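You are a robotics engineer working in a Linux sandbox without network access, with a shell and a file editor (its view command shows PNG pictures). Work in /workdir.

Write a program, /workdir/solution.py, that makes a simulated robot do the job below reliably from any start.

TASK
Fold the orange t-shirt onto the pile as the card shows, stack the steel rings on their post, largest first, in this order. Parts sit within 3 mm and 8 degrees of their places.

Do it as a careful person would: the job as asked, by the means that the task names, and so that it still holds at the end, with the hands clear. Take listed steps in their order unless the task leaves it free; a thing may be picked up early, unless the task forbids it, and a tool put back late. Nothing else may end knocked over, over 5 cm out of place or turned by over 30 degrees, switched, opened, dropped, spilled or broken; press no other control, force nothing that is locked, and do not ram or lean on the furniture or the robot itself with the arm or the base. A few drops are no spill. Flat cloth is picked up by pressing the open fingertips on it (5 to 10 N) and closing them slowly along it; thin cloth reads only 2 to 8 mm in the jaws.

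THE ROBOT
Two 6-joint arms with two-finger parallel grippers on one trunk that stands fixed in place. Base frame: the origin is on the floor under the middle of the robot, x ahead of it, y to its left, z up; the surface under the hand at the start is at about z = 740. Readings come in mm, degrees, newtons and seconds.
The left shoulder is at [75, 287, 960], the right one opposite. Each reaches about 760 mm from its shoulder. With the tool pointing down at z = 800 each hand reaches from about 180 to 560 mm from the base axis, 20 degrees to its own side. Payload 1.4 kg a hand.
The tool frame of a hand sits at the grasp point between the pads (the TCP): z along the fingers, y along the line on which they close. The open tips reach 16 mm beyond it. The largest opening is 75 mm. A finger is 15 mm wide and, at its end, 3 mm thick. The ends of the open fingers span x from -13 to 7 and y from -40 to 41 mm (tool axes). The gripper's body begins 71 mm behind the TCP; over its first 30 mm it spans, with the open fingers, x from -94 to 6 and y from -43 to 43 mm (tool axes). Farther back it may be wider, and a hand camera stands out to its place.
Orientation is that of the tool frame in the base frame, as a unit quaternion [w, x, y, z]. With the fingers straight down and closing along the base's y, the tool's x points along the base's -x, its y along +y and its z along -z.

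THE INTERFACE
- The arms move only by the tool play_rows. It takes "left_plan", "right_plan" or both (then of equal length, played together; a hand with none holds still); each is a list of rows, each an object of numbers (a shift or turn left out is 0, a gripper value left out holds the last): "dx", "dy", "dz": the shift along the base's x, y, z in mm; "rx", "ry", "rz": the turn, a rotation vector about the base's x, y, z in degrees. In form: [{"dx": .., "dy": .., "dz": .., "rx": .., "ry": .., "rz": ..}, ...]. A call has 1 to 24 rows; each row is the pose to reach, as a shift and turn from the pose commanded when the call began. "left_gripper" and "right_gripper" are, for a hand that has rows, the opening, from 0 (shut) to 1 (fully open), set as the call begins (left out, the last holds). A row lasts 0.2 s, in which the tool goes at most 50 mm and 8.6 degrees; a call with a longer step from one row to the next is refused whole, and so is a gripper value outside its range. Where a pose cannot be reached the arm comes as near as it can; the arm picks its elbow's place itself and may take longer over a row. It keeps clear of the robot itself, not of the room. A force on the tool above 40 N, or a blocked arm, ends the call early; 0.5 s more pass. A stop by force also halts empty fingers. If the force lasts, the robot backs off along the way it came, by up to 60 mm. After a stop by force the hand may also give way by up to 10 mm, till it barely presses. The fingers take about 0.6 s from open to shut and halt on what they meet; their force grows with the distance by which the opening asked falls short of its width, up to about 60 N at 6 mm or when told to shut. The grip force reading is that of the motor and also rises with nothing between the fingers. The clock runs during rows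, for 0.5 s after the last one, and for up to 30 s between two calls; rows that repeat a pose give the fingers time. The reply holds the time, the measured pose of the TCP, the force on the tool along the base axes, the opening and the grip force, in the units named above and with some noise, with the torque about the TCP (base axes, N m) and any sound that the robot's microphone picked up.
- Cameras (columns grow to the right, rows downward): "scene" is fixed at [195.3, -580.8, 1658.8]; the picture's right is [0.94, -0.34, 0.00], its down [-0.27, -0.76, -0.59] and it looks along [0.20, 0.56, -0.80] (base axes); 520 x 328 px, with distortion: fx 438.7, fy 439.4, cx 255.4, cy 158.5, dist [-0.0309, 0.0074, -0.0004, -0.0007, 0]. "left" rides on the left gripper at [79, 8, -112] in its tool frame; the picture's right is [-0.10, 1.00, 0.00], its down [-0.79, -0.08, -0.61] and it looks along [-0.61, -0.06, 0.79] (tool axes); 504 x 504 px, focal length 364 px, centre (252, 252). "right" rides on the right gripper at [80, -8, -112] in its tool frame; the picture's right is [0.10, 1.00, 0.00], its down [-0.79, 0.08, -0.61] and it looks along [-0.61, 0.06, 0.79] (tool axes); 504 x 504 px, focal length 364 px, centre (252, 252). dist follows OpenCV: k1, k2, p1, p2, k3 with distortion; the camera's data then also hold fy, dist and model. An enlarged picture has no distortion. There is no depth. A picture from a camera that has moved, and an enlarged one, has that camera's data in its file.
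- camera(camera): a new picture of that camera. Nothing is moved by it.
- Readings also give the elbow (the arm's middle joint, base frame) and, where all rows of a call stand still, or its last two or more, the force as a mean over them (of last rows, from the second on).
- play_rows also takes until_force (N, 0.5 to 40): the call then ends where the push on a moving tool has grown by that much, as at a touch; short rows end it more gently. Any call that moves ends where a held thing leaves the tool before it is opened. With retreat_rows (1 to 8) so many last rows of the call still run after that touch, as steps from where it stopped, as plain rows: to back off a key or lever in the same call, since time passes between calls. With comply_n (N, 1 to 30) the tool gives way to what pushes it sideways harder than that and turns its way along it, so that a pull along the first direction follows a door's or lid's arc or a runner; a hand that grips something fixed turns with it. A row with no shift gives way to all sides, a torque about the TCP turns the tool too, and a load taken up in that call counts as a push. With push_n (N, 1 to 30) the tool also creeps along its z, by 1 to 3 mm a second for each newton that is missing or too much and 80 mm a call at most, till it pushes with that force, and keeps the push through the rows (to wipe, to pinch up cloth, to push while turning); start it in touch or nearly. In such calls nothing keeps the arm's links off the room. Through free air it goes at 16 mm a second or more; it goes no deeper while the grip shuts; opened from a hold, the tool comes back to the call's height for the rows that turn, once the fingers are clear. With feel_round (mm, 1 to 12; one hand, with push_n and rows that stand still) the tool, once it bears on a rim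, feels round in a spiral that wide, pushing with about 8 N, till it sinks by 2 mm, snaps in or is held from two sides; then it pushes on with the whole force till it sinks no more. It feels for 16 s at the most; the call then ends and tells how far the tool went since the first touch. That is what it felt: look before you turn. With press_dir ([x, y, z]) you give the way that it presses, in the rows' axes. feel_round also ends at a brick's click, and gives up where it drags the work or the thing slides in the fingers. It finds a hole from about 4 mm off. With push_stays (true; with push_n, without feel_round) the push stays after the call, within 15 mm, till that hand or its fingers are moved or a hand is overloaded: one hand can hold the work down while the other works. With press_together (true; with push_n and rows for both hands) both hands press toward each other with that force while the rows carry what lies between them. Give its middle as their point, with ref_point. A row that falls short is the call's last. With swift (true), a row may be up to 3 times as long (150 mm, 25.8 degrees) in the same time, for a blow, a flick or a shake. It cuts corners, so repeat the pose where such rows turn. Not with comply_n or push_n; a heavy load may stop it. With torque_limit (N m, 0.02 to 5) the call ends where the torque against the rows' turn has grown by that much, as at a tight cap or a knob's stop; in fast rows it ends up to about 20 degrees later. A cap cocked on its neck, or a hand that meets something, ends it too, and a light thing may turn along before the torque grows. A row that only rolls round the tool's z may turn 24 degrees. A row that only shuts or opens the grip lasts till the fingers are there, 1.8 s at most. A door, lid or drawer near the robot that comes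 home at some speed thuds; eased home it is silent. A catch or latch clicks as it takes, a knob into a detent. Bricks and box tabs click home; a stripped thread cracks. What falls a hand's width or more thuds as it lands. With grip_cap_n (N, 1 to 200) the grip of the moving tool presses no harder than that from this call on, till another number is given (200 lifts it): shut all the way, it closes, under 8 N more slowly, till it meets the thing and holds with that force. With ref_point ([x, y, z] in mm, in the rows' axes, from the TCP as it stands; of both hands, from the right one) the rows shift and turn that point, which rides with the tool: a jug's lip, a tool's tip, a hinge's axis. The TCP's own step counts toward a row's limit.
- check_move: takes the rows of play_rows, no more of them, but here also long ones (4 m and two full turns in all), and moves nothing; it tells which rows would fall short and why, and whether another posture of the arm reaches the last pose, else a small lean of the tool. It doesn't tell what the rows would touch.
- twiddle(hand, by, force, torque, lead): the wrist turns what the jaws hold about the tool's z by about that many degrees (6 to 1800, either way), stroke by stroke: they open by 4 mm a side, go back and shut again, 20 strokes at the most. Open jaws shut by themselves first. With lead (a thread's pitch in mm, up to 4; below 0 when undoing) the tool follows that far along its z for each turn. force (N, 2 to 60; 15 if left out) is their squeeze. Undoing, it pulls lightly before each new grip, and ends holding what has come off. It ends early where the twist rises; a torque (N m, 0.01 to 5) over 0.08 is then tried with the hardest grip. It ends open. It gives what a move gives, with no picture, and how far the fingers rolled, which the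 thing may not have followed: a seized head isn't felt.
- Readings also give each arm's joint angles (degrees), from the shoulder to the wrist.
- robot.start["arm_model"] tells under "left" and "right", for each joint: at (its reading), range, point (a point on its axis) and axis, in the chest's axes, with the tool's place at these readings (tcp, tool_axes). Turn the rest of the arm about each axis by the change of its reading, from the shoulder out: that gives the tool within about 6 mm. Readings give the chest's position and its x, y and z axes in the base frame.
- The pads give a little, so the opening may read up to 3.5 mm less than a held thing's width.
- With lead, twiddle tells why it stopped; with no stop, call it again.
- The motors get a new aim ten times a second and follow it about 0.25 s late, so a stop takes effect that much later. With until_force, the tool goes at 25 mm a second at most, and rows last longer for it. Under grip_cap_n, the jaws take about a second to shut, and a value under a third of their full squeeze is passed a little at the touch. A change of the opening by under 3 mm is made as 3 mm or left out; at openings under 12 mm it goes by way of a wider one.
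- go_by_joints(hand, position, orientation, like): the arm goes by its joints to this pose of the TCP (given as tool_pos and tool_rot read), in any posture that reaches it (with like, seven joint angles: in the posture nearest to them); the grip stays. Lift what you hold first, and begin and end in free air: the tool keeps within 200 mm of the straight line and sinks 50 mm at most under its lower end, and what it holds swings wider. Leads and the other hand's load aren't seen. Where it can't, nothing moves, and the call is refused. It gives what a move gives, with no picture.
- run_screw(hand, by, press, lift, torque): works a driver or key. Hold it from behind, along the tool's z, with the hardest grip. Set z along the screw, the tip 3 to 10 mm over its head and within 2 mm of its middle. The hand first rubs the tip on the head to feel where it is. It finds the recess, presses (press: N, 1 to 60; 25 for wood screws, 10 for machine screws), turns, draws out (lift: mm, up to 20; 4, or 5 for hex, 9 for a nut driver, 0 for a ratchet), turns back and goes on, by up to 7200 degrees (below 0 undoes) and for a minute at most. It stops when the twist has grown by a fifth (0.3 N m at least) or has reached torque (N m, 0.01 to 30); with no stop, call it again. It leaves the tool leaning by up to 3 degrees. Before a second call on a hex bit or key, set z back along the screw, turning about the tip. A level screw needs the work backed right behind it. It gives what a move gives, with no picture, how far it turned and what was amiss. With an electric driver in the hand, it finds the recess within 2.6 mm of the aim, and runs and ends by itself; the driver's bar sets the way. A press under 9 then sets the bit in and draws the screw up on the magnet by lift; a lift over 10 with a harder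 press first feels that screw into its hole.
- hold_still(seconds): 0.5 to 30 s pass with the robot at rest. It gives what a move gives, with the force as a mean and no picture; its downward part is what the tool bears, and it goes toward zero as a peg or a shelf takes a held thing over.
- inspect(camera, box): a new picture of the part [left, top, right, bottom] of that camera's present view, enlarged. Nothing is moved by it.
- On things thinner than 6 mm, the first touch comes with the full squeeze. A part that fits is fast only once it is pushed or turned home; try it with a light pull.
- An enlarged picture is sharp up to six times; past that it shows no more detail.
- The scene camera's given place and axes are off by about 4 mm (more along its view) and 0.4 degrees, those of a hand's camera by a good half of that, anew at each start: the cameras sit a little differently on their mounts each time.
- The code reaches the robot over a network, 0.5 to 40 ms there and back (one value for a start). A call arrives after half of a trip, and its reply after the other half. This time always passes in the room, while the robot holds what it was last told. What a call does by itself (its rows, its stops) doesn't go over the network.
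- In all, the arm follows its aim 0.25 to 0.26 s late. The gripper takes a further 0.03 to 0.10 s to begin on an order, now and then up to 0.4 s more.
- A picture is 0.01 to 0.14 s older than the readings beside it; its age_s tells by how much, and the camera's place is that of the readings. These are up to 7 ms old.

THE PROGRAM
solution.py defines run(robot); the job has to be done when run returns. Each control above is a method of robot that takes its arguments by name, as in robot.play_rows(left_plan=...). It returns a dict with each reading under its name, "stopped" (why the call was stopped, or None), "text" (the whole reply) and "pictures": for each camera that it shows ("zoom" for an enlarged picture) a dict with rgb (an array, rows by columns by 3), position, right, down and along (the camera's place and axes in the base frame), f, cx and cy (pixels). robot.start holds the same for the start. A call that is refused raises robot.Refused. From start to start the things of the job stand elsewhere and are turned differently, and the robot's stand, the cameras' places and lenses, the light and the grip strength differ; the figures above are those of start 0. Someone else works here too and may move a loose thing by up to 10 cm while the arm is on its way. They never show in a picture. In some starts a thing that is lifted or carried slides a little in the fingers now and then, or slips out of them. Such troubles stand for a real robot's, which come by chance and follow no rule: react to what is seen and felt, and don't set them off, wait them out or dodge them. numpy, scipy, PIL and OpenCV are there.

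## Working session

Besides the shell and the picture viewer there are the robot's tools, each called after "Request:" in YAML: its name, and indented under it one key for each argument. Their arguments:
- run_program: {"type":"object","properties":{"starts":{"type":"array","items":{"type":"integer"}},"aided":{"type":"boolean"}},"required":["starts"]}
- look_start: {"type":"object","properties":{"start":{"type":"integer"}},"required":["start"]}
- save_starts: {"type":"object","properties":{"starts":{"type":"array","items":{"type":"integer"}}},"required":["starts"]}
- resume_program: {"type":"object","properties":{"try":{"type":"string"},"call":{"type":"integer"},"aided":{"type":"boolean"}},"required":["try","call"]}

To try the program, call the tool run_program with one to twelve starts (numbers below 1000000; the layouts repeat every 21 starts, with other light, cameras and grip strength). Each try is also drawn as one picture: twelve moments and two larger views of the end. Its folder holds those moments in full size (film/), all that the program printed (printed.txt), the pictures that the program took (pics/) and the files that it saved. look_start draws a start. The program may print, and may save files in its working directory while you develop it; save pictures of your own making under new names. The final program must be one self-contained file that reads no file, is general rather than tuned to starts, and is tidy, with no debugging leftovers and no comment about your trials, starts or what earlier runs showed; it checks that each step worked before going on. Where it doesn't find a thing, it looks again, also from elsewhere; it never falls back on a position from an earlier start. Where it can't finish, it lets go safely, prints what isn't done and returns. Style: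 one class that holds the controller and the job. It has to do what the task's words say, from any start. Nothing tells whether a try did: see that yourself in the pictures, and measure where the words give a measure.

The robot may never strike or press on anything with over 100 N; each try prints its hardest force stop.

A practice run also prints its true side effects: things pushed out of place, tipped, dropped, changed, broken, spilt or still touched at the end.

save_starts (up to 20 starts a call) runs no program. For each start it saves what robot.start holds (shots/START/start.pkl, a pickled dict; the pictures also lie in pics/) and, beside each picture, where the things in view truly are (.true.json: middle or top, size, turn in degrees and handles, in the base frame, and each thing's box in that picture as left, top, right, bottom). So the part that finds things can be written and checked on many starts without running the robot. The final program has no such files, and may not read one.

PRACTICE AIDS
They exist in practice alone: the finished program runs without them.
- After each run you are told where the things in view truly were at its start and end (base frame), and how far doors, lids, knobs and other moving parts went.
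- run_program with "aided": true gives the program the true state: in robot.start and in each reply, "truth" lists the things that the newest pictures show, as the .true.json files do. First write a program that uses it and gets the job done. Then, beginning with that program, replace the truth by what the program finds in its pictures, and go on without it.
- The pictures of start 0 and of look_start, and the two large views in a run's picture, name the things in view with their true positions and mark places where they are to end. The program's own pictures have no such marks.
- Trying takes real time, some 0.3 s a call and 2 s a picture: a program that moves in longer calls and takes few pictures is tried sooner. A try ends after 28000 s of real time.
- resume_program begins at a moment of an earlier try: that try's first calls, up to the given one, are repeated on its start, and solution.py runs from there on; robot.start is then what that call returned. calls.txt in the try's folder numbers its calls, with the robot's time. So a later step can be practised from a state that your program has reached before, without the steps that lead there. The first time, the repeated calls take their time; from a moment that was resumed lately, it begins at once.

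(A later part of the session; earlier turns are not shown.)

Request:
run_program:
  starts: [1512,1786,1808,1831,1853,1876,1898,1922,1944,1967,1992,2014]
  aided: true

```text
start 1512: the program ran to its end; ended at 269 s after 176 calls; force stops 0; side effects: none; picture: runs/031_start1512/film.png
truly, at the start (base frame, mm): orange t-shirt middle [415.0, 296.0, 742.0], its own corners (two of the hem, then the upper outer ends) [[185.0, 127.0, 742.0], [182.0, 460.0, 742.0], [527.0, 550.0, 743.0], [533.0, 45.0, 743.0]], the middle of its top edge [618.0, 298.0, 742.0], 100% lying open; large ballast ring middle [538.0, -168.0, 746.0], turned -92.0 degrees; medium ballast ring middle [569.0, -40.0, 746.0], turned -77.0 degrees; small ballast ring middle [487.0, -257.0, 746.0], turned 135.0 degrees; tiny ballast ring middle [605.0, -239.0, 746.0], turned 64.0 degrees; brown carton left bottom flap middle [250.0, -560.0, 748.0], turned to 0.0 degrees (shut 90.0, open 0.0); probe box middle [230.0, -360.0, 755.0], turned -87.0 degrees; brown carton left wall middle [335.0, -560.0, 748.0], turned to 2.0 degrees (shut 90.0, open 0.0); gauge block box middle [320.0, -360.0, 754.0], turned -94.0 degrees; brown carton front bottom flap middle [246.0, -595.0, 742.0], turned to 0.0 degrees (shut 90.0, open 0.0); brown carton middle [335.0, -595.0, 742.0], turned -90.0 degrees; load cell box middle [410.0, -360.0, 760.0], turned -85.0 degrees; brown carton left top flap middle [420.0, -560.0, 748.0], turned to 0.0 degrees (shut 90.0, open 0.0); brown carton front top flap middle [424.0, -595.0, 742.0], turned to 0.0 degrees (shut 90.0, open 0.0); brown carton back bottom flap middle [246.0, -745.0, 751.0], turned to 0.0 degrees (shut 90.0, open 0.0);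 brown carton back wall middle [335.0, -745.0, 751.0], turned to 178.0 degrees (shut 90.0, open 0.0)
truly, at the end (base frame, mm): orange t-shirt middle [283.0, -88.0, 776.0], its own corners (two of the hem, then the upper outer ends) [[363.0, -81.0, 801.0], [367.0, -225.0, 802.0], [327.0, -34.0, 752.0], [210.0, -49.0, 747.0]], the middle of its top edge [259.0, 48.0, 742.0], 35% lying open; large ballast ring middle [538.0, -168.0, 746.0], turned -92.0 degrees; medium ballast ring middle [569.0, -40.0, 746.0], turned -77.0 degrees; small ballast ring middle [487.0, -257.0, 746.0], turned 135.0 degrees; tiny ballast ring middle [605.0, -239.0, 746.0], turned 64.0 degrees; probe box middle [230.0, -360.0, 755.0], turned -87.0 degrees; gauge block box middle [320.0, -360.0, 754.0], turned -94.0 degrees; folded orange t-shirt middle [299.0, -169.0, 750.0], turned -90.0 degrees; folded orange t-shirt middle [288.0, -176.0, 771.0], turned -87.0 degrees; load cell box middle [410.0, -360.0, 760.0], turned -85.0 degrees; brown carton left bottom flap middle [250.0, -560.0, 748.0], turned to 0.0 degrees (shut 90.0, open 0.0); brown carton left wall middle [335.0, -560.0, 748.0], turned to 2.0 degrees (shut 90.0, open 0.0); address label middle [560.0, -380.0, 815.0], turned -90.0 degrees; brown carton front bottom flap middle [246.0, -595.0, 742.0], turned to 0.0 degrees (shut 90.0, open 0.0); brown carton left top flap middle [420.0, -560.0, 748.0], turned to 0.0 degrees (shut 90.0, open 0.0); brown carton middle [335.0, -595.0, 742.0], turned -90.0 degrees
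truly, parts that move: brown carton left bottom flap turns from 90 (shut) to 0 (open) degrees: 0 at the start, 0 to 0 on the way, 0 at the end; brown carton left wall turns from 90 (shut) to 0 (open) degrees: 2 at the start, 2 to 2 on the way, 2 at the end; brown carton front bottom flap turns from 90 (shut) to 0 (open) degrees: 0 at the start, 0 to 0 on the way, 0 at the end; brown carton left top flap turns from 90 (shut) to 0 (open) degrees: 0 at the start, 0 to 0 on the way, 0 at the end; brown carton front top flap turns from 90 (shut) to 0 (open) degrees: 0 at the start, 0 to 0 on the way, 0 at the end; brown carton back bottom flap turns from 90 (shut) to 0 (open) degrees: 0 at the start, 0 to 0 on the way, 0 at the end; brown carton back wall turns from 90 (shut) to 0 (open) degrees: 178 at the start, 178 to 178 on the way, 178 at the end; brown carton back top flap turns from 90 (shut) to 0 (open) degrees: 0 at the start, 0 to 0 on the way, 0 at the end

start 1786: the program ran to its end; ended at 234 s after 158 calls; force stops 2, the hardest at 40 N; side effects: none; picture: runs/031_start1786/film.png
truly, at the start (base frame, mm): orange t-shirt middle [411.0, 298.0, 742.0], its own corners (two of the hem, then the upper outer ends) [[196.0, 110.0, 742.0], [165.0, 442.0, 742.0], [502.0, 560.0, 743.0], [549.0, 57.0, 743.0]], the middle of its top edge [613.0, 317.0, 742.0], 100% lying open; large ballast ring middle [480.0, -180.0, 746.0], turned -90.0 degrees; medium ballast ring middle [606.0, -108.0, 746.0], turned -51.0 degrees; small ballast ring middle [597.0, -242.0, 746.0], turned 15.0 degrees; tiny ballast ring middle [479.0, 4.0, 746.0], turned 140.0 degrees; probe box middle [230.0, -360.0, 755.0], turned -87.0 degrees; brown carton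 left bottom flap middle [250.0, -560.0, 748.0], turned to 0.0 degrees (shut 90.0, open 0.0); gauge block box middle [320.0, -360.0, 754.0], turned -94.0 degrees; brown carton left wall middle [335.0, -560.0, 748.0], turned to 2.0 degrees (shut 90.0, open 0.0); brown carton front bottom flap middle [246.0, -595.0, 742.0], turned to 0.0 degrees (shut 90.0, open 0.0); brown carton middle [335.0, -595.0, 742.0], turned -90.0 degrees; load cell box middle [410.0, -360.0, 760.0], turned -85.0 degrees; folded orange t-shirt middle [292.0, -92.0, 771.0], turned -91.0 degrees; brown carton left top flap middle [420.0, -560.0, 748.0], turned to 0.0 degrees (shut 90.0, open 0.0); folded orange t-shirt middle [302.0, -90.0, 750.0], turned -94.0 degrees; brown carton front top flap middle [424.0, -595.0, 742.0], turned to 0.0 degrees (shut 90.0, open 0.0)
truly, at the end (base frame, mm): orange t-shirt middle [286.0, -16.0, 780.0], its own corners (two of the hem, then the upper outer ends) [[355.0, -23.0, 793.0], [332.0, -155.0, 826.0], [312.0, 54.0, 761.0], [265.0, 65.0, 752.0]], the middle of its top edge [276.0, 125.0, 742.0], 32% lying open; large ballast ring middle [480.0, -180.0, 746.0], turned -90.0 degrees; medium ballast ring middle [606.0, -108.0, 746.0], turned -51.0 degrees; small ballast ring middle [597.0, -242.0, 746.0], turned 15.0 degrees; tiny ballast ring middle [479.0, 4.0, 746.0], turned 140.0 degrees; probe box middle [230.0, -360.0, 755.0], turned -87.0 degrees; folded orange t-shirt middle [292.0, -92.0, 771.0], turned -91.0 degrees; folded orange t-shirt middle [302.0, -90.0, 750.0], turned -94.0 degrees; gauge block box middle [320.0, -360.0, 754.0], turned -94.0 degrees; load cell box middle [410.0, -360.0, 760.0], turned -85.0 degrees; brown carton left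 bottom flap middle [250.0, -560.0, 748.0], turned to 0.0 degrees (shut 90.0, open 0.0); brown carton left wall middle [335.0, -560.0, 748.0], turned to 2.0 degrees (shut 90.0, open 0.0); address label middle [560.0, -380.0, 815.0], turned -90.0 degrees; brown carton front bottom flap middle [246.0, -595.0, 742.0], turned to 0.0 degrees (shut 90.0, open 0.0); brown carton left top flap middle [420.0, -560.0, 748.0], turned to 0.0 degrees (shut 90.0, open 0.0); brown carton middle [335.0, -595.0, 742.0], turned -90.0 degrees
truly, parts that move: brown carton left bottom flap turns from 90 (shut) to 0 (open) degrees: 0 at the start, 0 to 0 on the way, 0 at the end; brown carton left wall turns from 90 (shut) to 0 (open) degrees: 2 at the start, 2 to 2 on the way, 2 at the end; brown carton front bottom flap turns from 90 (shut) to 0 (open) degrees: 0 at the start, 0 to 0 on the way, 0 at the end; brown carton left top flap turns from 90 (shut) to 0 (open) degrees: 0 at the start, 0 to 0 on the way, 0 at the end; brown carton front top flap turns from 90 (shut) to 0 (open) degrees: 0 at the start, 0 to 0 on the way, 0 at the end; brown carton back bottom flap turns from 90 (shut) to 0 (open) degrees: 0 at the start, 0 to 0 on the way, 0 at the end; brown carton back wall turns from 90 (shut) to 0 (open) degrees: 178 at the start, 178 to 178 on the way, 178 at the end; brown carton back top flap turns from 90 (shut) to 0 (open) degrees: 0 at the start, 0 to 0 on the way, 0 at the end

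start 1808: the program ran to its end; ended at 216 s after 147 calls; force stops 1, the hardest at 40 N; side effects: dummy tee is still touched; picture: runs/031_start1808/film.png
truly, at the start (base frame, mm): orange t-shirt middle [416.0, 297.0, 742.0], its own corners (two of the hem, then the upper outer ends) [[207.0, 103.0, 742.0], [166.0, 434.0, 742.0], [499.0, 561.0, 743.0], [561.0, 60.0, 743.0]], the middle of its top edge [617.0, 321.0, 742.0], 100% lying open; large ballast ring middle [490.0, -164.0, 746.0], turned -93.0 degrees; medium ballast ring middle [565.0, -47.0, 746.0], turned 99.0 degrees; small ballast ring middle [403.0, 33.0, 746.0], turned -107.0 degrees; tiny ballast ring middle [532.0, -236.0, 746.0], turned 107.0 degrees; folded orange t-shirt middle [288.0, -162.0, 771.0], turned -86.0 degrees; folded orange t-shirt middle [300.0, -155.0, 750.0], turned -88.0 degrees; gauge block box middle [320.0, -360.0, 754.0], turned -94.0 degrees; probe box middle [230.0, -360.0, 755.0], turned -87.0 degrees; load cell box middle [410.0, -360.0, 760.0], turned -85.0 degrees; address label middle [560.0, -380.0, 815.0], turned -90.0 degrees; label feeder middle [586.0, -380.0, 777.0], turned -90.0 degrees
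truly, at the end (base frame, mm): orange t-shirt middle [205.0, -191.0, 805.0], its own corners (two of the hem, then the upper outer ends) [[164.0, -173.0, 842.0], [259.0, -286.0, 798.0], [242.0, -153.0, 805.0], [219.0, -201.0, 815.0]], the middle of its top edge [170.0, -191.0, 833.0], 14% lying open; large ballast ring middle [490.0, -164.0, 746.0], turned -93.0 degrees; medium ballast ring middle [565.0, -47.0, 746.0], turned 99.0 degrees; small ballast ring middle [403.0, 33.0, 746.0], turned -107.0 degrees; tiny ballast ring middle [532.0, -236.0, 746.0], turned 107.0 degrees; probe box middle [230.0, -360.0, 755.0], turned -87.0 degrees; gauge block box middle [320.0, -360.0, 754.0], turned -94.0 degrees; folded orange t-shirt middle [288.0, -162.0, 771.0], turned -86.0 degrees; folded orange t-shirt middle [300.0, -155.0, 750.0], turned -88.0 degrees; load cell box middle [410.0, -360.0, 760.0], turned -85.0 degrees; brown carton left bottom flap middle [250.0, -560.0, 748.0], turned to 0.0 degrees (shut 90.0, open 0.0); brown carton left wall middle [335.0, -560.0, 748.0], turned to 2.0 degrees (shut 90.0, open 0.0); address label middle [560.0, -380.0, 815.0], turned -90.0 degrees; brown carton front bottom flap middle [246.0, -595.0, 742.0], turned to 0.0 degrees (shut 90.0, open 0.0); brown carton left top flap middle [420.0, -560.0, 748.0], turned to 0.0 degrees (shut 90.0, open 0.0); brown carton middle [335.0, -595.0, 742.0], turned -90.0 degrees
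truly, parts that move: brown carton left bottom flap turns from 90 (shut) to 0 (open) degrees: 0 at the start, 0 to 0 on the way, 0 at the end; brown carton left wall turns from 90 (shut) to 0 (open) degrees: 2 at the start, 2 to 2 on the way, 2 at the end; brown carton front bottom flap turns from 90 (shut) to 0 (open) degrees: 0 at the start, 0 to 0 on the way, 0 at the end; brown carton back bottom flap turns from 90 (shut) to 0 (open) degrees: 0 at the start, 0 to 0 on the way, 0 at the end; brown carton left top flap turns from 90 (shut) to 0 (open) degrees: 0 at the start, 0 to 0 on the way, 0 at the end; brown carton front top flap turns from 90 (shut) to 0 (open) degrees: 0 at the start, 0 to 0 on the way, 0 at the end; brown carton back wall turns from 90 (shut) to 0 (open) degrees: 178 at the start, 178 to 178 on the way, 178 at the end

start 1831: the program ran to its end; ended at 225 s after 154 calls; force stops 0; side effects: none; picture: runs/031_start1831/film.png
truly, at the start (base frame, mm): orange t-shirt middle [446.0, 179.0, 742.0], its own corners (two of the hem, then the upper outer ends) [[228.0, -4.0, 742.0], [203.0, 328.0, 742.0], [542.0, 440.0, 743.0], [580.0, -64.0, 743.0]], the middle of its top edge [648.0, 195.0, 742.0], 100% lying open; large ballast ring middle [530.0, -280.0, 746.0], turned -90.0 degrees; medium ballast ring middle [640.0, -117.0, 746.0], turned 70.0 degrees; small ballast ring middle [604.0, -238.0, 746.0], turned 67.0 degrees; tiny ballast ring middle [541.0, -379.0, 746.0], turned 68.0 degrees; probe box middle [280.0, -460.0, 755.0], turned -87.0 degrees; gauge block box middle [370.0, -460.0, 754.0], turned -94.0 degrees; brown carton left bottom flap middle [300.0, -660.0, 748.0], turned to 0.0 degrees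 (shut 90.0, open 0.0); brown carton front bottom flap middle [296.0, -695.0, 742.0], turned to 0.0 degrees (shut 90.0, open 0.0); load cell box middle [460.0, -460.0, 760.0], turned -85.0 degrees; brown carton left wall middle [385.0, -660.0, 748.0], turned to 2.0 degrees (shut 90.0, open 0.0); folded orange t-shirt middle [341.0, -236.0, 771.0], turned -87.0 degrees; folded orange t-shirt middle [352.0, -230.0, 750.0], turned -90.0 degrees; brown carton middle [385.0, -695.0, 742.0], turned -90.0 degrees; brown carton left top flap middle [470.0, -660.0, 748.0], turned to 0.0 degrees (shut 90.0, open 0.0); brown carton front top flap middle [474.0, -695.0, 742.0], turned to 0.0 degrees (shut 90.0, open 0.0)
truly, at the end (base frame, mm): orange t-shirt middle [340.0, -265.0, 796.0], its own corners (two of the hem, then the upper outer ends) [[448.0, -180.0, 805.0], [468.0, -266.0, 787.0], [322.0, -208.0, 816.0], [357.0, -285.0, 799.0]], the middle of its top edge [368.0, -312.0, 817.0], 26% lying open; large ballast ring middle [530.0, -280.0, 746.0], turned -90.0 degrees; medium ballast ring middle [640.0, -117.0, 746.0], turned 70.0 degrees; small ballast ring middle [604.0, -238.0, 746.0], turned 67.0 degrees; tiny ballast ring middle [541.0, -379.0, 746.0], turned 68.0 degrees; folded orange t-shirt middle [352.0, -230.0, 750.0], turned -90.0 degrees; folded orange t-shirt middle [341.0, -236.0, 771.0], turned -87.0 degrees; probe box middle [280.0, -460.0, 755.0], turned -87.0 degrees; gauge block box middle [370.0, -460.0, 754.0], turned -94.0 degrees; load cell box middle [460.0, -460.0, 760.0], turned -85.0 degrees; address label middle [610.0, -480.0, 815.0], turned -90.0 degrees; brown carton left wall middle [385.0, -660.0, 748.0], turned to 2.0 degrees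 (shut 90.0, open 0.0); label feeder middle [636.0, -480.0, 777.0], turned -90.0 degrees; brown carton left top flap middle [470.0, -660.0, 748.0], turned to 0.0 degrees (shut 90.0, open 0.0); brown carton middle [385.0, -695.0, 742.0], turned -90.0 degrees
truly, parts that move: brown carton left bottom flap turns from 90 (shut) to 0 (open) degrees: 0 at the start, 0 to 0 on the way, 0 at the end; brown carton front bottom flap turns from 90 (shut) to 0 (open) degrees: 0 at the start, 0 to 0 on the way, 0 at the end; brown carton left wall turns from 90 (shut) to 0 (open) degrees: 2 at the start, 2 to 2 on the way, 2 at the end; brown carton left top flap turns from 90 (shut) to 0 (open) degrees: 0 at the start, 0 to 0 on the way, 0 at the end; brown carton front top flap turns from 90 (shut) to 0 (open) degrees: 0 at the start, 0 to 0 on the way, 0 at the end

start 1853: the program ran to its end; ended at 256 s after 174 calls; force stops 5, the hardest at 45 N; side effects: none; picture: runs/031_start1853/film.png
truly, at the start (base frame, mm): orange t-shirt middle [458.0, 316.0, 742.0], its own corners (two of the hem, then the upper outer ends) [[232.0, 142.0, 742.0], [221.0, 475.0, 742.0], [564.0, 572.0, 743.0], [581.0, 68.0, 743.0]], the middle of its top edge [661.0, 323.0, 742.0], 100% lying open; large ballast ring middle [480.0, -180.0, 746.0], turned -90.0 degrees; medium ballast ring middle [602.0, -74.0, 746.0], turned 22.0 degrees; small ballast ring middle [553.0, -212.0, 746.0], turned 129.0 degrees; tiny ballast ring middle [671.0, -268.0, 746.0], turned 53.0 degrees; brown carton left bottom flap middle [250.0, -560.0, 748.0], turned to 0.0 degrees (shut 90.0, open 0.0); probe box middle [230.0, -360.0, 755.0], turned -87.0 degrees; brown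 carton left wall middle [335.0, -560.0, 748.0], turned to 2.0 degrees (shut 90.0, open 0.0); brown carton front bottom flap middle [246.0, -595.0, 742.0], turned to 0.0 degrees (shut 90.0, open 0.0); gauge block box middle [320.0, -360.0, 754.0], turned -94.0 degrees; brown carton middle [335.0, -595.0, 742.0], turned -90.0 degrees; folded orange t-shirt middle [285.0, -98.0, 771.0], turned -88.0 degrees; folded orange t-shirt middle [295.0, -94.0, 750.0], turned -91.0 degrees; load cell box middle [410.0, -360.0, 760.0], turned -85.0 degrees; brown carton left top flap middle [420.0, -560.0, 748.0], turned to 0.0 degrees (shut 90.0, open 0.0); brown carton front top flap middle [424.0, -595.0, 742.0], turned to 0.0 degrees (shut 90.0, open 0.0)
truly, at the end (base frame, mm): orange t-shirt middle [267.0, -32.0, 780.0], its own corners (two of the hem, then the upper outer ends) [[358.0, -82.0, 803.0], [347.0, -162.0, 787.0], [288.0, 63.0, 755.0], [198.0, 25.0, 750.0]], the middle of its top edge [257.0, 110.0, 742.0], 34% lying open; large ballast ring middle [480.0, -180.0, 746.0], turned -90.0 degrees; medium ballast ring middle [602.0, -74.0, 746.0], turned 22.0 degrees; small ballast ring middle [553.0, -212.0, 746.0], turned 129.0 degrees; tiny ballast ring middle [671.0, -268.0, 746.0], turned 53.0 degrees; folded orange t-shirt middle [285.0, -98.0, 771.0], turned -88.0 degrees; folded orange t-shirt middle [295.0, -94.0, 750.0], turned -91.0 degrees; probe box middle [230.0, -360.0, 755.0], turned -87.0 degrees; gauge block box middle [320.0, -360.0, 754.0], turned -94.0 degrees; load cell box middle [410.0, -360.0, 760.0], turned -85.0 degrees; brown carton left bottom flap middle [250.0, -560.0, 748.0], turned to 0.0 degrees (shut 90.0, open 0.0); brown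 carton left wall middle [335.0, -560.0, 748.0], turned to 2.0 degrees (shut 90.0, open 0.0); address label middle [560.0, -380.0, 815.0], turned -90.0 degrees; brown carton front bottom flap middle [246.0, -595.0, 742.0], turned to 0.0 degrees (shut 90.0, open 0.0); brown carton left top flap middle [420.0, -560.0, 748.0], turned to 0.0 degrees (shut 90.0, open 0.0); brown carton middle [335.0, -595.0, 742.0], turned -90.0 degrees
truly, parts that move: brown carton left bottom flap turns from 90 (shut) to 0 (open) degrees: 0 at the start, 0 to 0 on the way, 0 at the end; brown carton left wall turns from 90 (shut) to 0 (open) degrees: 2 at the start, 2 to 2 on the way, 2 at the end; brown carton front bottom flap turns from 90 (shut) to 0 (open) degrees: 0 at the start, 0 to 0 on the way, 0 at the end; brown carton left top flap turns from 90 (shut) to 0 (open) degrees: 0 at the start, 0 to 0 on the way, 0 at the end; brown carton front top flap turns from 90 (shut) to 0 (open) degrees: 0 at the start, 0 to 0 on the way, 0 at the end; brown carton back bottom flap turns from 90 (shut) to 0 (open) degrees: 0 at the start, 0 to 0 on the way, 0 at the end; brown carton back wall turns from 90 (shut) to 0 (open) degrees: 178 at the start, 178 to 178 on the way, 178 at the end

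start 1876: the program ran to its end; ended at 231 s after 160 calls; force stops 0; side effects: none; picture: runs/031_start1876/film.png
truly, at the start (base frame, mm): orange t-shirt middle [421.0, 271.0, 742.0], its own corners (two of the hem, then the upper outer ends) [[202.0, 88.0, 742.0], [178.0, 420.0, 742.0], [518.0, 530.0, 743.0], [553.0, 27.0, 743.0]], the middle of its top edge [623.0, 285.0, 742.0], 100% lying open; large ballast ring middle [614.0, -129.0, 746.0], turned -100.0 degrees; medium ballast ring middle [569.0, -46.0, 746.0], turned 90.0 degrees; small ballast ring middle [477.0, 11.0, 746.0], turned 97.0 degrees; tiny ballast ring middle [400.0, -273.0, 746.0], turned -11.0 degrees; folded orange t-shirt middle [287.0, -106.0, 771.0], turned -88.0 degrees; folded orange t-shirt middle [298.0, -101.0, 750.0], turned -90.0 degrees; gauge block box middle [320.0, -360.0, 754.0], turned -94.0 degrees; load cell box middle [410.0, -360.0, 760.0], turned -85.0 degrees; probe box middle [230.0, -360.0, 755.0], turned -87.0 degrees; address label middle [560.0, -380.0, 815.0], turned -90.0 degrees; label feeder middle [586.0, -380.0, 777.0], turned -90.0 degrees
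truly, at the end (base frame, mm): orange t-shirt middle [284.0, -29.0, 780.0], its own corners (two of the hem, then the upper outer ends) [[385.0, -70.0, 788.0], [305.0, -196.0, 788.0], [304.0, 48.0, 766.0], [269.0, 48.0, 752.0]], the middle of its top edge [276.0, 107.0, 742.0], 33% lying open; large ballast ring middle [614.0, -129.0, 746.0], turned -100.0 degrees; medium ballast ring middle [569.0, -46.0, 746.0], turned 90.0 degrees; small ballast ring middle [477.0, 11.0, 746.0], turned 97.0 degrees; tiny ballast ring middle [400.0, -273.0, 746.0], turned -11.0 degrees; folded orange t-shirt middle [287.0, -106.0, 771.0], turned -88.0 degrees; folded orange t-shirt middle [298.0, -101.0, 750.0], turned -90.0 degrees; probe box middle [230.0, -360.0, 755.0], turned -87.0 degrees; gauge block box middle [320.0, -360.0, 754.0], turned -94.0 degrees; load cell box middle [410.0, -360.0, 760.0], turned -85.0 degrees; brown carton left bottom flap middle [250.0, -560.0, 748.0], turned to 0.0 degrees (shut 90.0, open 0.0); brown carton left wall middle [335.0, -560.0, 748.0], turned to 2.0 degrees (shut 90.0, open 0.0); address label middle [560.0, -380.0, 815.0], turned -90.0 degrees; brown carton front bottom flap middle [246.0, -595.0, 742.0], turned to 0.0 degrees (shut 90.0, open 0.0); brown carton left top flap middle [420.0, -560.0, 748.0], turned to 0.0 degrees (shut 90.0, open 0.0); brown carton middle [335.0, -595.0, 742.0], turned -90.0 degrees
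truly, parts that move: brown carton left bottom flap turns from 90 (shut) to 0 (open) degrees: 0 at the start, 0 to 0 on the way, 0 at the end; brown carton left wall turns from 90 (shut) to 0 (open) degrees: 2 at the start, 2 to 2 on the way, 2 at the end; brown carton left top flap turns from 90 (shut) to 0 (open) degrees: 0 at the start, 0 to 0 on the way, 0 at the end; brown carton front top flap turns from 90 (shut) to 0 (open) degrees: 0 at the start, 0 to 0 on the way, 0 at the end; brown carton front bottom flap turns from 90 (shut) to 0 (open) degrees: 0 at the start, 0 to 0 on the way, 0 at the end

start 1898: the program ran to its end; ended at 267 s after 173 calls; force stops 0; side effects: none; picture: runs/031_start1898/film.png
truly, at the start (base frame, mm): orange t-shirt middle [410.0, 299.0, 742.0], its own corners (two of the hem, then the upper outer ends) [[194.0, 112.0, 742.0], [165.0, 444.0, 742.0], [502.0, 560.0, 743.0], [546.0, 57.0, 743.0]], the middle of its top edge [612.0, 316.0, 742.0], 100% lying open; large ballast ring middle [578.0, -138.0, 746.0], turned 79.0 degrees; medium ballast ring middle [623.0, 83.0, 746.0], turned -89.0 degrees; small ballast ring middle [494.0, -263.0, 746.0], turned -98.0 degrees; tiny ballast ring middle [567.0, -254.0, 746.0], turned -172.0 degrees; probe box middle [230.0, -360.0, 755.0], turned -87.0 degrees; brown carton left bottom flap middle [250.0, -560.0, 748.0], turned to 0.0 degrees (shut 90.0, open 0.0); gauge block box middle [320.0, -360.0, 754.0], turned -94.0 degrees; brown carton left wall middle [335.0, -560.0, 748.0], turned to 2.0 degrees (shut 90.0, open 0.0); brown carton front bottom flap middle [246.0, -595.0, 742.0], turned to 0.0 degrees (shut 90.0, open 0.0); brown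 carton middle [335.0, -595.0, 742.0], turned -90.0 degrees; load cell box middle [410.0, -360.0, 760.0], turned -85.0 degrees; brown carton left top flap middle [420.0, -560.0, 748.0], turned to 0.0 degrees (shut 90.0, open 0.0); brown carton front top flap middle [424.0, -595.0, 742.0], turned to 0.0 degrees (shut 90.0, open 0.0); folded orange t-shirt middle [297.0, -151.0, 771.0], turned -90.0 degrees; folded orange t-shirt middle [307.0, -148.0, 750.0], turned -93.0 degrees
truly, at the end (base frame, mm): orange t-shirt middle [296.0, -160.0, 798.0], its own corners (two of the hem, then the upper outer ends) [[417.0, -111.0, 796.0], [407.0, -192.0, 792.0], [288.0, -137.0, 791.0], [319.0, -166.0, 801.0]], the middle of its top edge [369.0, -143.0, 800.0], 24% lying open; large ballast ring middle [578.0, -138.0, 746.0], turned 79.0 degrees; medium ballast ring middle [623.0, 83.0, 746.0], turned -89.0 degrees; small ballast ring middle [494.0, -263.0, 746.0], turned -98.0 degrees; tiny ballast ring middle [567.0, -254.0, 746.0], turned -172.0 degrees; folded orange t-shirt middle [301.0, -149.0, 771.0], turned -91.0 degrees; folded orange t-shirt middle [311.0, -147.0, 750.0], turned -93.0 degrees; probe box middle [230.0, -360.0, 755.0], turned -87.0 degrees; gauge block box middle [320.0, -360.0, 754.0], turned -94.0 degrees; load cell box middle [410.0, -360.0, 760.0], turned -85.0 degrees; brown carton left bottom flap middle [250.0, -560.0, 748.0], turned to 0.0 degrees (shut 90.0, open 0.0); brown carton left wall middle [335.0, -560.0, 748.0], turned to 2.0 degrees (shut 90.0, open 0.0); address label middle [560.0, -380.0, 815.0], turned -90.0 degrees; brown carton front bottom flap middle [246.0, -595.0, 742.0], turned to 0.0 degrees (shut 90.0, open 0.0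); brown carton left top flap middle [420.0, -560.0, 748.0], turned to 0.0 degrees (shut 90.0, open 0.0); brown carton middle [335.0, -595.0, 742.0], turned -90.0 degrees
truly, parts that move: brown carton left bottom flap turns from 90 (shut) to 0 (open) degrees: 0 at the start, 0 to 0 on the way, 0 at the end; brown carton left wall turns from 90 (shut) to 0 (open) degrees: 2 at the start, 2 to 2 on the way, 2 at the end; brown carton front bottom flap turns from 90 (shut) to 0 (open) degrees: 0 at the start, 0 to 0 on the way, 0 at the end; brown carton left top flap turns from 90 (shut) to 0 (open) degrees: 0 at the start, 0 to 0 on the way, 0 at the end; brown carton front top flap turns from 90 (shut) to 0 (open) degrees: 0 at the start, 0 to 0 on the way, 0 at the end; brown carton back bottom flap turns from 90 (shut) to 0 (open) degrees: 0 at the start, 0 to 0 on the way, 0 at the end; brown carton back wall turns from 90 (shut) to 0 (open) degrees: 178 at the start, 178 to 178 on the way, 178 at the end

start 1922: the program ran to its end; ended at 250 s after 164 calls; force stops 1, the hardest at 40 N; side effects: none; picture: runs/031_start1922/film.png
truly, at the start (base frame, mm): orange t-shirt middle [424.0, 227.0, 742.0], its own corners (two of the hem, then the upper outer ends) [[204.0, 46.0, 742.0], [182.0, 378.0, 742.0], [522.0, 487.0, 743.0], [555.0, -17.0, 743.0]], the middle of its top edge [626.0, 241.0, 742.0], 100% lying open; large ballast ring middle [491.0, -247.0, 746.0], turned -111.0 degrees; medium ballast ring middle [591.0, -194.0, 746.0], turned -174.0 degrees; small ballast ring middle [594.0, -306.0, 746.0], turned -123.0 degrees; tiny ballast ring middle [520.0, -316.0, 746.0], turned -101.0 degrees; probe box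 middle [230.0, -460.0, 755.0], turned -87.0 degrees; gauge block box middle [320.0, -460.0, 754.0], turned -94.0 degrees; brown carton left bottom flap middle [250.0, -660.0, 748.0], turned to 0.0 degrees (shut 90.0, open 0.0); load cell box middle [410.0, -460.0, 760.0], turned -85.0 degrees; brown carton left wall middle [335.0, -660.0, 748.0], turned to 2.0 degrees (shut 90.0, open 0.0); brown carton front bottom flap middle [246.0, -695.0, 742.0], turned to 0.0 degrees (shut 90.0, open 0.0); brown carton middle [335.0, -695.0, 742.0], turned -90.0 degrees; brown carton left top flap middle [420.0, -660.0, 748.0], turned to 0.0 degrees (shut 90.0, open 0.0); folded orange t-shirt middle [293.0, -240.0, 771.0], turned -88.0 degrees; brown carton front top flap middle [424.0, -695.0, 742.0], turned to 0.0 degrees (shut 90.0, open 0.0); folded orange t-shirt middle [303.0, -235.0, 750.0], turned -91.0 degrees
truly, at the end (base frame, mm): orange t-shirt middle [249.0, -287.0, 792.0], its own corners (two of the hem, then the upper outer ends) [[334.0, -215.0, 828.0], [366.0, -293.0, 795.0], [227.0, -236.0, 798.0], [243.0, -343.0, 803.0]], the middle of its top edge [228.0, -380.0, 763.0], 28% lying open; large ballast ring middle [491.0, -247.0, 746.0], turned -111.0 degrees; medium ballast ring middle [591.0, -194.0, 746.0], turned -174.0 degrees; small ballast ring middle [594.0, -306.0, 746.0], turned -123.0 degrees; tiny ballast ring middle [520.0, -316.0, 746.0], turned -101.0 degrees; folded orange t-shirt middle [292.0, -240.0, 771.0], turned -88.0 degrees; folded orange t-shirt middle [303.0, -235.0, 750.0], turned -91.0 degrees; probe box middle [230.0, -460.0, 755.0], turned -87.0 degrees; gauge block box middle [320.0, -460.0, 754.0], turned -94.0 degrees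; load cell box middle [410.0, -460.0, 760.0], turned -85.0 degrees; address label middle [560.0, -480.0, 815.0], turned -90.0 degrees; brown carton left bottom flap middle [250.0, -660.0, 748.0], turned to 0.0 degrees (shut 90.0, open 0.0); brown carton left wall middle [335.0, -660.0, 748.0], turned to 2.0 degrees (shut 90.0, open 0.0); label feeder middle [586.0, -480.0, 777.0], turned -90.0 degrees; brown carton left top flap middle [420.0, -660.0, 748.0], turned to 0.0 degrees (shut 90.0, open 0.0); brown carton front bottom flap middle [246.0, -695.0, 742.0], turned to 0.0 degrees (shut 90.0, open 0.0)
truly, parts that move: brown carton left bottom flap turns from 90 (shut) to 0 (open) degrees: 0 at the start, 0 to 0 on the way, 0 at the end; brown carton left wall turns from 90 (shut) to 0 (open) degrees: 2 at the start, 2 to 2 on the way, 2 at the end; brown carton front bottom flap turns from 90 (shut) to 0 (open) degrees: 0 at the start, 0 to 0 on the way, 0 at the end; brown carton left top flap turns from 90 (shut) to 0 (open) degrees: 0 at the start, 0 to 0 on the way, 0 at the end; brown carton front top flap turns from 90 (shut) to 0 (open) degrees: 0 at the start, 0 to 0 on the way, 0 at the end; brown carton back bottom flap turns from 90 (shut) to 0 (open) degrees: 0 at the start, 0 to 0 on the way, 0 at the end; brown carton back wall turns from 90 (shut) to 0 (open) degrees: 178 at the start, 178 to 178 on the way, 178 at the end

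start 1944: the program ran to its end; ended at 230 s after 160 calls; force stops 1, the hardest at 40 N; side effects: none; picture: runs/031_start1944/film.png
truly, at the start (base frame, mm): orange t-shirt middle [418.0, 311.0, 742.0], its own corners (two of the hem, then the upper outer ends) [[199.0, 128.0, 742.0], [175.0, 460.0, 742.0], [514.0, 571.0, 743.0], [551.0, 67.0, 743.0]], the middle of its top edge [620.0, 326.0, 742.0], 100% lying open; large ballast ring middle [514.0, -241.0, 746.0], turned -34.0 degrees; medium ballast ring middle [600.0, -14.0, 746.0], turned 71.0 degrees; small ballast ring middle [494.0, -150.0, 746.0], turned 54.0 degrees; tiny ballast ring middle [592.0, -126.0, 746.0], turned 91.0 degrees; probe box middle [230.0, -360.0, 755.0], turned -87.0 degrees; brown carton left bottom flap middle [250.0, -560.0, 748.0], turned to 0.0 degrees (shut 90.0, open 0.0); gauge block box middle [320.0, -360.0, 754.0], turned -94.0 degrees; brown carton left wall middle [335.0, -560.0, 748.0], turned to 2.0 degrees (shut 90.0, open 0.0); brown carton front bottom flap middle [246.0, -595.0, 742.0], turned to 0.0 degrees (shut 90.0, open 0.0); brown carton middle [335.0, -595.0, 742.0], turned -90.0 degrees; load cell box middle [410.0, -360.0, 760.0], turned -85.0 degrees; brown carton left top flap middle [420.0, -560.0, 748.0], turned to 0.0 degrees (shut 90.0, open 0.0); folded orange t-shirt middle [284.0, -126.0, 771.0], turned -90.0 degrees; brown carton front top flap middle [424.0, -595.0, 742.0], turned to 0.0 degrees (shut 90.0, open 0.0); folded orange t-shirt middle [294.0, -123.0, 750.0], turned -92.0 degrees
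truly, at the end (base frame, mm): orange t-shirt middle [272.0, -151.0, 799.0], its own corners (two of the hem, then the upper outer ends) [[343.0, -91.0, 799.0], [395.0, -138.0, 792.0], [259.0, -97.0, 810.0], [282.0, -130.0, 812.0]], the middle of its top edge [263.0, -228.0, 814.0], 26% lying open; large ballast ring middle [514.0, -241.0, 746.0], turned -34.0 degrees; medium ballast ring middle [600.0, -14.0, 746.0], turned 71.0 degrees; small ballast ring middle [494.0, -150.0, 746.0], turned 54.0 degrees; tiny ballast ring middle [592.0, -126.0, 746.0], turned 91.0 degrees; probe box middle [230.0, -360.0, 755.0], turned -87.0 degrees; gauge block box middle [320.0, -360.0, 754.0], turned -94.0 degrees; folded orange t-shirt middle [294.0, -123.0, 750.0], turned -92.0 degrees; folded orange t-shirt middle [283.0, -126.0, 771.0], turned -90.0 degrees; load cell box middle [410.0, -360.0, 760.0], turned -85.0 degrees; brown carton left bottom flap middle [250.0, -560.0, 748.0], turned to 0.0 degrees (shut 90.0, open 0.0); brown carton left wall middle [335.0, -560.0, 748.0], turned to 2.0 degrees (shut 90.0, open 0.0); address label middle [560.0, -380.0, 815.0], turned -90.0 degrees; brown carton front bottom flap middle [246.0, -595.0, 742.0], turned to 0.0 degrees (shut 90.0, open 0.0); brown carton left top flap middle [420.0, -560.0, 748.0], turned to 0.0 degrees (shut 90.0, open 0.0); brown carton middle [335.0, -595.0, 742.0], turned -90.0 degrees
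truly, parts that move: brown carton left bottom flap turns from 90 (shut) to 0 (open) degrees: 0 at the start, 0 to 0 on the way, 0 at the end; brown carton left wall turns from 90 (shut) to 0 (open) degrees: 2 at the start, 2 to 2 on the way, 2 at the end; brown carton front bottom flap turns from 90 (shut) to 0 (open) degrees: 0 at the start, 0 to 0 on the way, 0 at the end; brown carton left top flap turns from 90 (shut) to 0 (open) degrees: 0 at the start, 0 to 0 on the way, 0 at the end; brown carton front top flap turns from 90 (shut) to 0 (open) degrees: 0 at the start, 0 to 0 on the way, 0 at the end; brown carton back bottom flap turns from 90 (shut) to 0 (open) degrees: 0 at the start, 0 to 0 on the way, 0 at the end; brown carton back wall turns from 90 (shut) to 0 (open) degrees: 178 at the start, 178 to 178 on the way, 178 at the end

start 1967: the program ran to its end; ended at 270 s after 182 calls; force stops 3, the hardest at 50 N; side effects: none; picture: runs/031_start1967/film.png
truly, at the start (base frame, mm): orange t-shirt middle [409.0, 221.0, 742.0], its own corners (two of the hem, then the upper outer ends) [[189.0, 40.0, 742.0], [167.0, 373.0, 742.0], [507.0, 481.0, 743.0], [540.0, -23.0, 743.0]], the middle of its top edge [611.0, 234.0, 742.0], 100% lying open; large ballast ring middle [552.0, -105.0, 746.0], turned 111.0 degrees; medium ballast ring middle [530.0, -307.0, 746.0], turned 14.0 degrees; small ballast ring middle [604.0, -299.0, 746.0], turned 34.0 degrees; tiny ballast ring middle [606.0, -206.0, 746.0], turned -111.0 degrees; probe box middle [230.0, -410.0, 755.0], turned -87.0 degrees; gauge block box middle [320.0, -410.0, 754.0], turned -94.0 degrees; brown carton left bottom flap middle [250.0, -610.0,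 748.0], turned to 0.0 degrees (shut 90.0, open 0.0); brown carton left wall middle [335.0, -610.0, 748.0], turned to 2.0 degrees (shut 90.0, open 0.0); brown carton front bottom flap middle [246.0, -645.0, 742.0], turned to 0.0 degrees (shut 90.0, open 0.0); load cell box middle [410.0, -410.0, 760.0], turned -85.0 degrees; brown carton middle [335.0, -645.0, 742.0], turned -90.0 degrees; brown carton left top flap middle [420.0, -610.0, 748.0], turned to 0.0 degrees (shut 90.0, open 0.0); brown carton front top flap middle [424.0, -645.0, 742.0], turned to 0.0 degrees (shut 90.0, open 0.0); folded orange t-shirt middle [290.0, -202.0, 771.0], turned -89.0 degrees; address label middle [560.0, -430.0, 815.0], turned -90.0 degrees
truly, at the end (base frame, mm): orange t-shirt middle [285.0, -198.0, 797.0], its own corners (two of the hem, then the upper outer ends) [[413.0, -171.0, 793.0], [216.0, -118.0, 782.0], [314.0, -222.0, 782.0], [318.0, -206.0, 795.0]], the middle of its top edge [377.0, -235.0, 783.0], 25% lying open; large ballast ring middle [552.0, -105.0, 746.0], turned 111.0 degrees; medium ballast ring middle [530.0, -307.0, 746.0], turned 14.0 degrees; small ballast ring middle [604.0, -299.0, 746.0], turned 34.0 degrees; tiny ballast ring middle [606.0, -206.0, 746.0], turned -111.0 degrees; folded orange t-shirt middle [288.0, -201.0, 771.0], turned -89.0 degrees; folded orange t-shirt middle [298.0, -197.0, 750.0], turned -91.0 degrees; probe box middle [230.0, -410.0, 755.0], turned -87.0 degrees; gauge block box middle [320.0, -410.0, 754.0], turned -94.0 degrees; load cell box middle [410.0, -410.0, 760.0], turned -85.0 degrees; address label middle [560.0, -430.0, 815.0], turned -90.0 degrees; brown carton left bottom flap middle [250.0, -610.0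, 748.0], turned to 0.0 degrees (shut 90.0, open 0.0); brown carton left wall middle [335.0, -610.0, 748.0], turned to 2.0 degrees (shut 90.0, open 0.0); brown carton left top flap middle [420.0, -610.0, 748.0], turned to 0.0 degrees (shut 90.0, open 0.0); brown carton front bottom flap middle [246.0, -645.0, 742.0], turned to 0.0 degrees (shut 90.0, open 0.0); label feeder middle [586.0, -430.0, 777.0], turned -90.0 degrees
truly, parts that move: brown carton left bottom flap turns from 90 (shut) to 0 (open) degrees: 0 at the start, 0 to 0 on the way, 0 at the end; brown carton left wall turns from 90 (shut) to 0 (open) degrees: 2 at the start, 2 to 2 on the way, 2 at the end; brown carton front bottom flap turns from 90 (shut) to 0 (open) degrees: 0 at the start, 0 to 0 on the way, 0 at the end; brown carton left top flap turns from 90 (shut) to 0 (open) degrees: 0 at the start, 0 to 0 on the way, 0 at the end; brown carton front top flap turns from 90 (shut) to 0 (open) degrees: 0 at the start, 0 to 0 on the way, 0 at the end; brown carton back bottom flap turns from 90 (shut) to 0 (open) degrees: 0 at the start, 0 to 0 on the way, 0 at the end

start 1992: the program ran to its end; ended at 236 s after 158 calls; force stops 0; side effects: none; picture: runs/031_start1992/film.png
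truly, at the start (base frame, mm): orange t-shirt middle [429.0, 319.0, 742.0], its own corners (two of the hem, then the upper outer ends) [[205.0, 143.0, 742.0], [190.0, 476.0, 742.0], [533.0, 577.0, 743.0], [555.0, 72.0, 743.0]], the middle of its top edge [632.0, 328.0, 742.0], 100% lying open; large ballast ring middle [500.0, -172.0, 746.0], turned -149.0 degrees; medium ballast ring middle [581.0, -50.0, 746.0], turned 150.0 degrees; small ballast ring middle [587.0, -274.0, 746.0], turned 142.0 degrees; tiny ballast ring middle [490.0, 4.0, 746.0], turned -142.0 degrees; brown carton left bottom flap middle [250.0, -560.0, 748.0], turned to 0.0 degrees (shut 90.0, open 0.0); probe box middle [230.0, -360.0, 755.0], turned -87.0 degrees; brown carton left wall middle [335.0, -560.0, 748.0], turned to 2.0 degrees (shut 90.0, open 0.0); gauge block box middle [320.0, -360.0, 754.0], turned -94.0 degrees; brown carton front bottom flap middle [246.0, -595.0, 742.0], turned to 0.0 degrees (shut 90.0, open 0.0); brown carton middle [335.0, -595.0, 742.0], turned -90.0 degrees; load cell box middle [410.0, -360.0, 760.0], turned -85.0 degrees; brown carton left top flap middle [420.0, -560.0, 748.0], turned to 0.0 degrees (shut 90.0, open 0.0); brown carton front top flap middle [424.0, -595.0, 742.0], turned to 0.0 degrees (shut 90.0, open 0.0); folded orange t-shirt middle [295.0, -117.0, 771.0], turned -96.0 degrees; folded orange t-shirt middle [305.0, -120.0, 750.0], turned -99.0 degrees
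truly, at the end (base frame, mm): orange t-shirt middle [251.0, -137.0, 794.0], its own corners (two of the hem, then the upper outer ends) [[318.0, -36.0, 810.0], [373.0, -213.0, 796.0], [262.0, -70.0, 810.0], [240.0, -169.0, 810.0]], the middle of its top edge [213.0, -221.0, 787.0], 30% lying open; large ballast ring middle [500.0, -172.0, 746.0], turned -149.0 degrees; medium ballast ring middle [581.0, -50.0, 746.0], turned 150.0 degrees; small ballast ring middle [587.0, -274.0, 746.0], turned 142.0 degrees; tiny ballast ring middle [490.0, 4.0, 746.0], turned -142.0 degrees; folded orange t-shirt middle [295.0, -117.0, 771.0], turned -96.0 degrees; probe box middle [230.0, -360.0, 755.0], turned -87.0 degrees; folded orange t-shirt middle [305.0, -120.0, 750.0], turned -99.0 degrees; gauge block box middle [320.0, -360.0, 754.0], turned -94.0 degrees; load cell box middle [410.0, -360.0, 760.0], turned -85.0 degrees; brown carton left bottom flap middle [250.0, -560.0, 748.0], turned to 0.0 degrees (shut 90.0, open 0.0); brown carton left wall middle [335.0, -560.0, 748.0], turned to 2.0 degrees (shut 90.0, open 0.0); address label middle [560.0, -380.0, 815.0], turned -90.0 degrees; brown carton front bottom flap middle [246.0, -595.0, 742.0], turned to 0.0 degrees (shut 90.0, open 0.0); brown carton left top flap middle [420.0, -560.0, 748.0], turned to 0.0 degrees (shut 90.0, open 0.0); brown carton middle [335.0, -595.0, 742.0], turned -90.0 degrees
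truly, parts that move: brown carton left bottom flap turns from 90 (shut) to 0 (open) degrees: 0 at the start, 0 to 0 on the way, 0 at the end; brown carton left wall turns from 90 (shut) to 0 (open) degrees: 2 at the start, 2 to 2 on the way, 2 at the end; brown carton front bottom flap turns from 90 (shut) to 0 (open) degrees: 0 at the start, 0 to 0 on the way, 0 at the end; brown carton left top flap turns from 90 (shut) to 0 (open) degrees: 0 at the start, 0 to 0 on the way, 0 at the end; brown carton front top flap turns from 90 (shut) to 0 (open) degrees: 0 at the start, 0 to 0 on the way, 0 at the end; brown carton back bottom flap turns from 90 (shut) to 0 (open) degrees: 0 at the start, 0 to 0 on the way, 0 at the end

start 2014: the program ran to its end; ended at 226 s after 153 calls; force stops 1, the hardest at 40 N; side effects: none; picture: runs/031_start2014/film.png
truly, at the start (base frame, mm): orange t-shirt middle [415.0, 208.0, 742.0], its own corners (two of the hem, then the upper outer ends) [[191.0, 32.0, 742.0], [177.0, 365.0, 742.0], [519.0, 465.0, 743.0], [540.0, -39.0, 743.0]], the middle of its top edge [618.0, 217.0, 742.0], 100% lying open; large ballast ring middle [540.0, -295.0, 746.0], turned -19.0 degrees; medium ballast ring middle [658.0, -5.0, 746.0], turned -61.0 degrees; small ballast ring middle [620.0, -196.0, 746.0], turned 16.0 degrees; tiny ballast ring middle [490.0, -411.0, 746.0], turned -135.0 degrees; probe box middle [230.0, -460.0, 755.0], turned -87.0 degrees; gauge block box middle [320.0, -460.0, 754.0], turned -94.0 degrees; brown carton left bottom flap middle [250.0, -660.0, 748.0], turned to 0.0 degrees (shut 90.0, open 0.0); load cell box middle [410.0, -460.0, 760.0], turned -85.0 degrees; brown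 carton left wall middle [335.0, -660.0, 748.0], turned to 2.0 degrees (shut 90.0, open 0.0); brown carton front bottom flap middle [246.0, -695.0, 742.0], turned to 0.0 degrees (shut 90.0, open 0.0); brown carton middle [335.0, -695.0, 742.0], turned -90.0 degrees; folded orange t-shirt middle [305.0, -255.0, 771.0], turned -84.0 degrees; brown carton left top flap middle [420.0, -660.0, 748.0], turned to 0.0 degrees (shut 90.0, open 0.0); folded orange t-shirt middle [317.0, -246.0, 750.0], turned -86.0 degrees; brown carton front top flap middle [424.0, -695.0, 742.0], turned to 0.0 degrees (shut 90.0, open 0.0)
truly, at the end (base frame, mm): orange t-shirt middle [277.0, -303.0, 797.0], its own corners (two of the hem, then the upper outer ends) [[365.0, -184.0, 797.0], [389.0, -286.0, 791.0], [243.0, -256.0, 811.0], [305.0, -352.0, 807.0]], the middle of its top edge [310.0, -357.0, 812.0], 26% lying open; large ballast ring middle [540.0, -295.0, 746.0], turned -19.0 degrees; medium ballast ring middle [658.0, -5.0, 746.0], turned -61.0 degrees; small ballast ring middle [620.0, -196.0, 746.0], turned 16.0 degrees; tiny ballast ring middle [490.0, -411.0, 746.0], turned -135.0 degrees; folded orange t-shirt middle [305.0, -255.0, 771.0], turned -84.0 degrees; folded orange t-shirt middle [317.0, -246.0, 750.0], turned -86.0 degrees; probe box middle [230.0, -460.0, 755.0], turned -87.0 degrees; gauge block box middle [320.0, -460.0, 754.0], turned -94.0 degrees; load cell box middle [410.0, -460.0, 760.0], turned -85.0 degrees; address label middle [560.0, -480.0, 815.0], turned -90.0 degrees; brown carton left bottom flap middle [250.0, -660.0, 748.0], turned to 0.0 degrees (shut 90.0, open 0.0); brown carton left wall middle [335.0, -660.0, 748.0], turned to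 2.0 degrees (shut 90.0, open 0.0); label feeder middle [586.0, -480.0, 777.0], turned -90.0 degrees; brown carton left top flap middle [420.0, -660.0, 748.0], turned to 0.0 degrees (shut 90.0, open 0.0); brown carton middle [335.0, -695.0, 742.0], turned -90.0 degrees
truly, parts that move: brown carton left bottom flap turns from 90 (shut) to 0 (open) degrees: 0 at the start, 0 to 0 on the way, 0 at the end; brown carton left wall turns from 90 (shut) to 0 (open) degrees: 2 at the start, 2 to 2 on the way, 2 at the end; brown carton front bottom flap turns from 90 (shut) to 0 (open) degrees: 0 at the start, 0 to 0 on the way, 0 at the end; brown carton left top flap turns from 90 (shut) to 0 (open) degrees: 0 at the start, 0 to 0 on the way, 0 at the end; brown carton front top flap turns from 90 (shut) to 0 (open) degrees: 0 at the start, 0 to 0 on the way, 0 at the end
```

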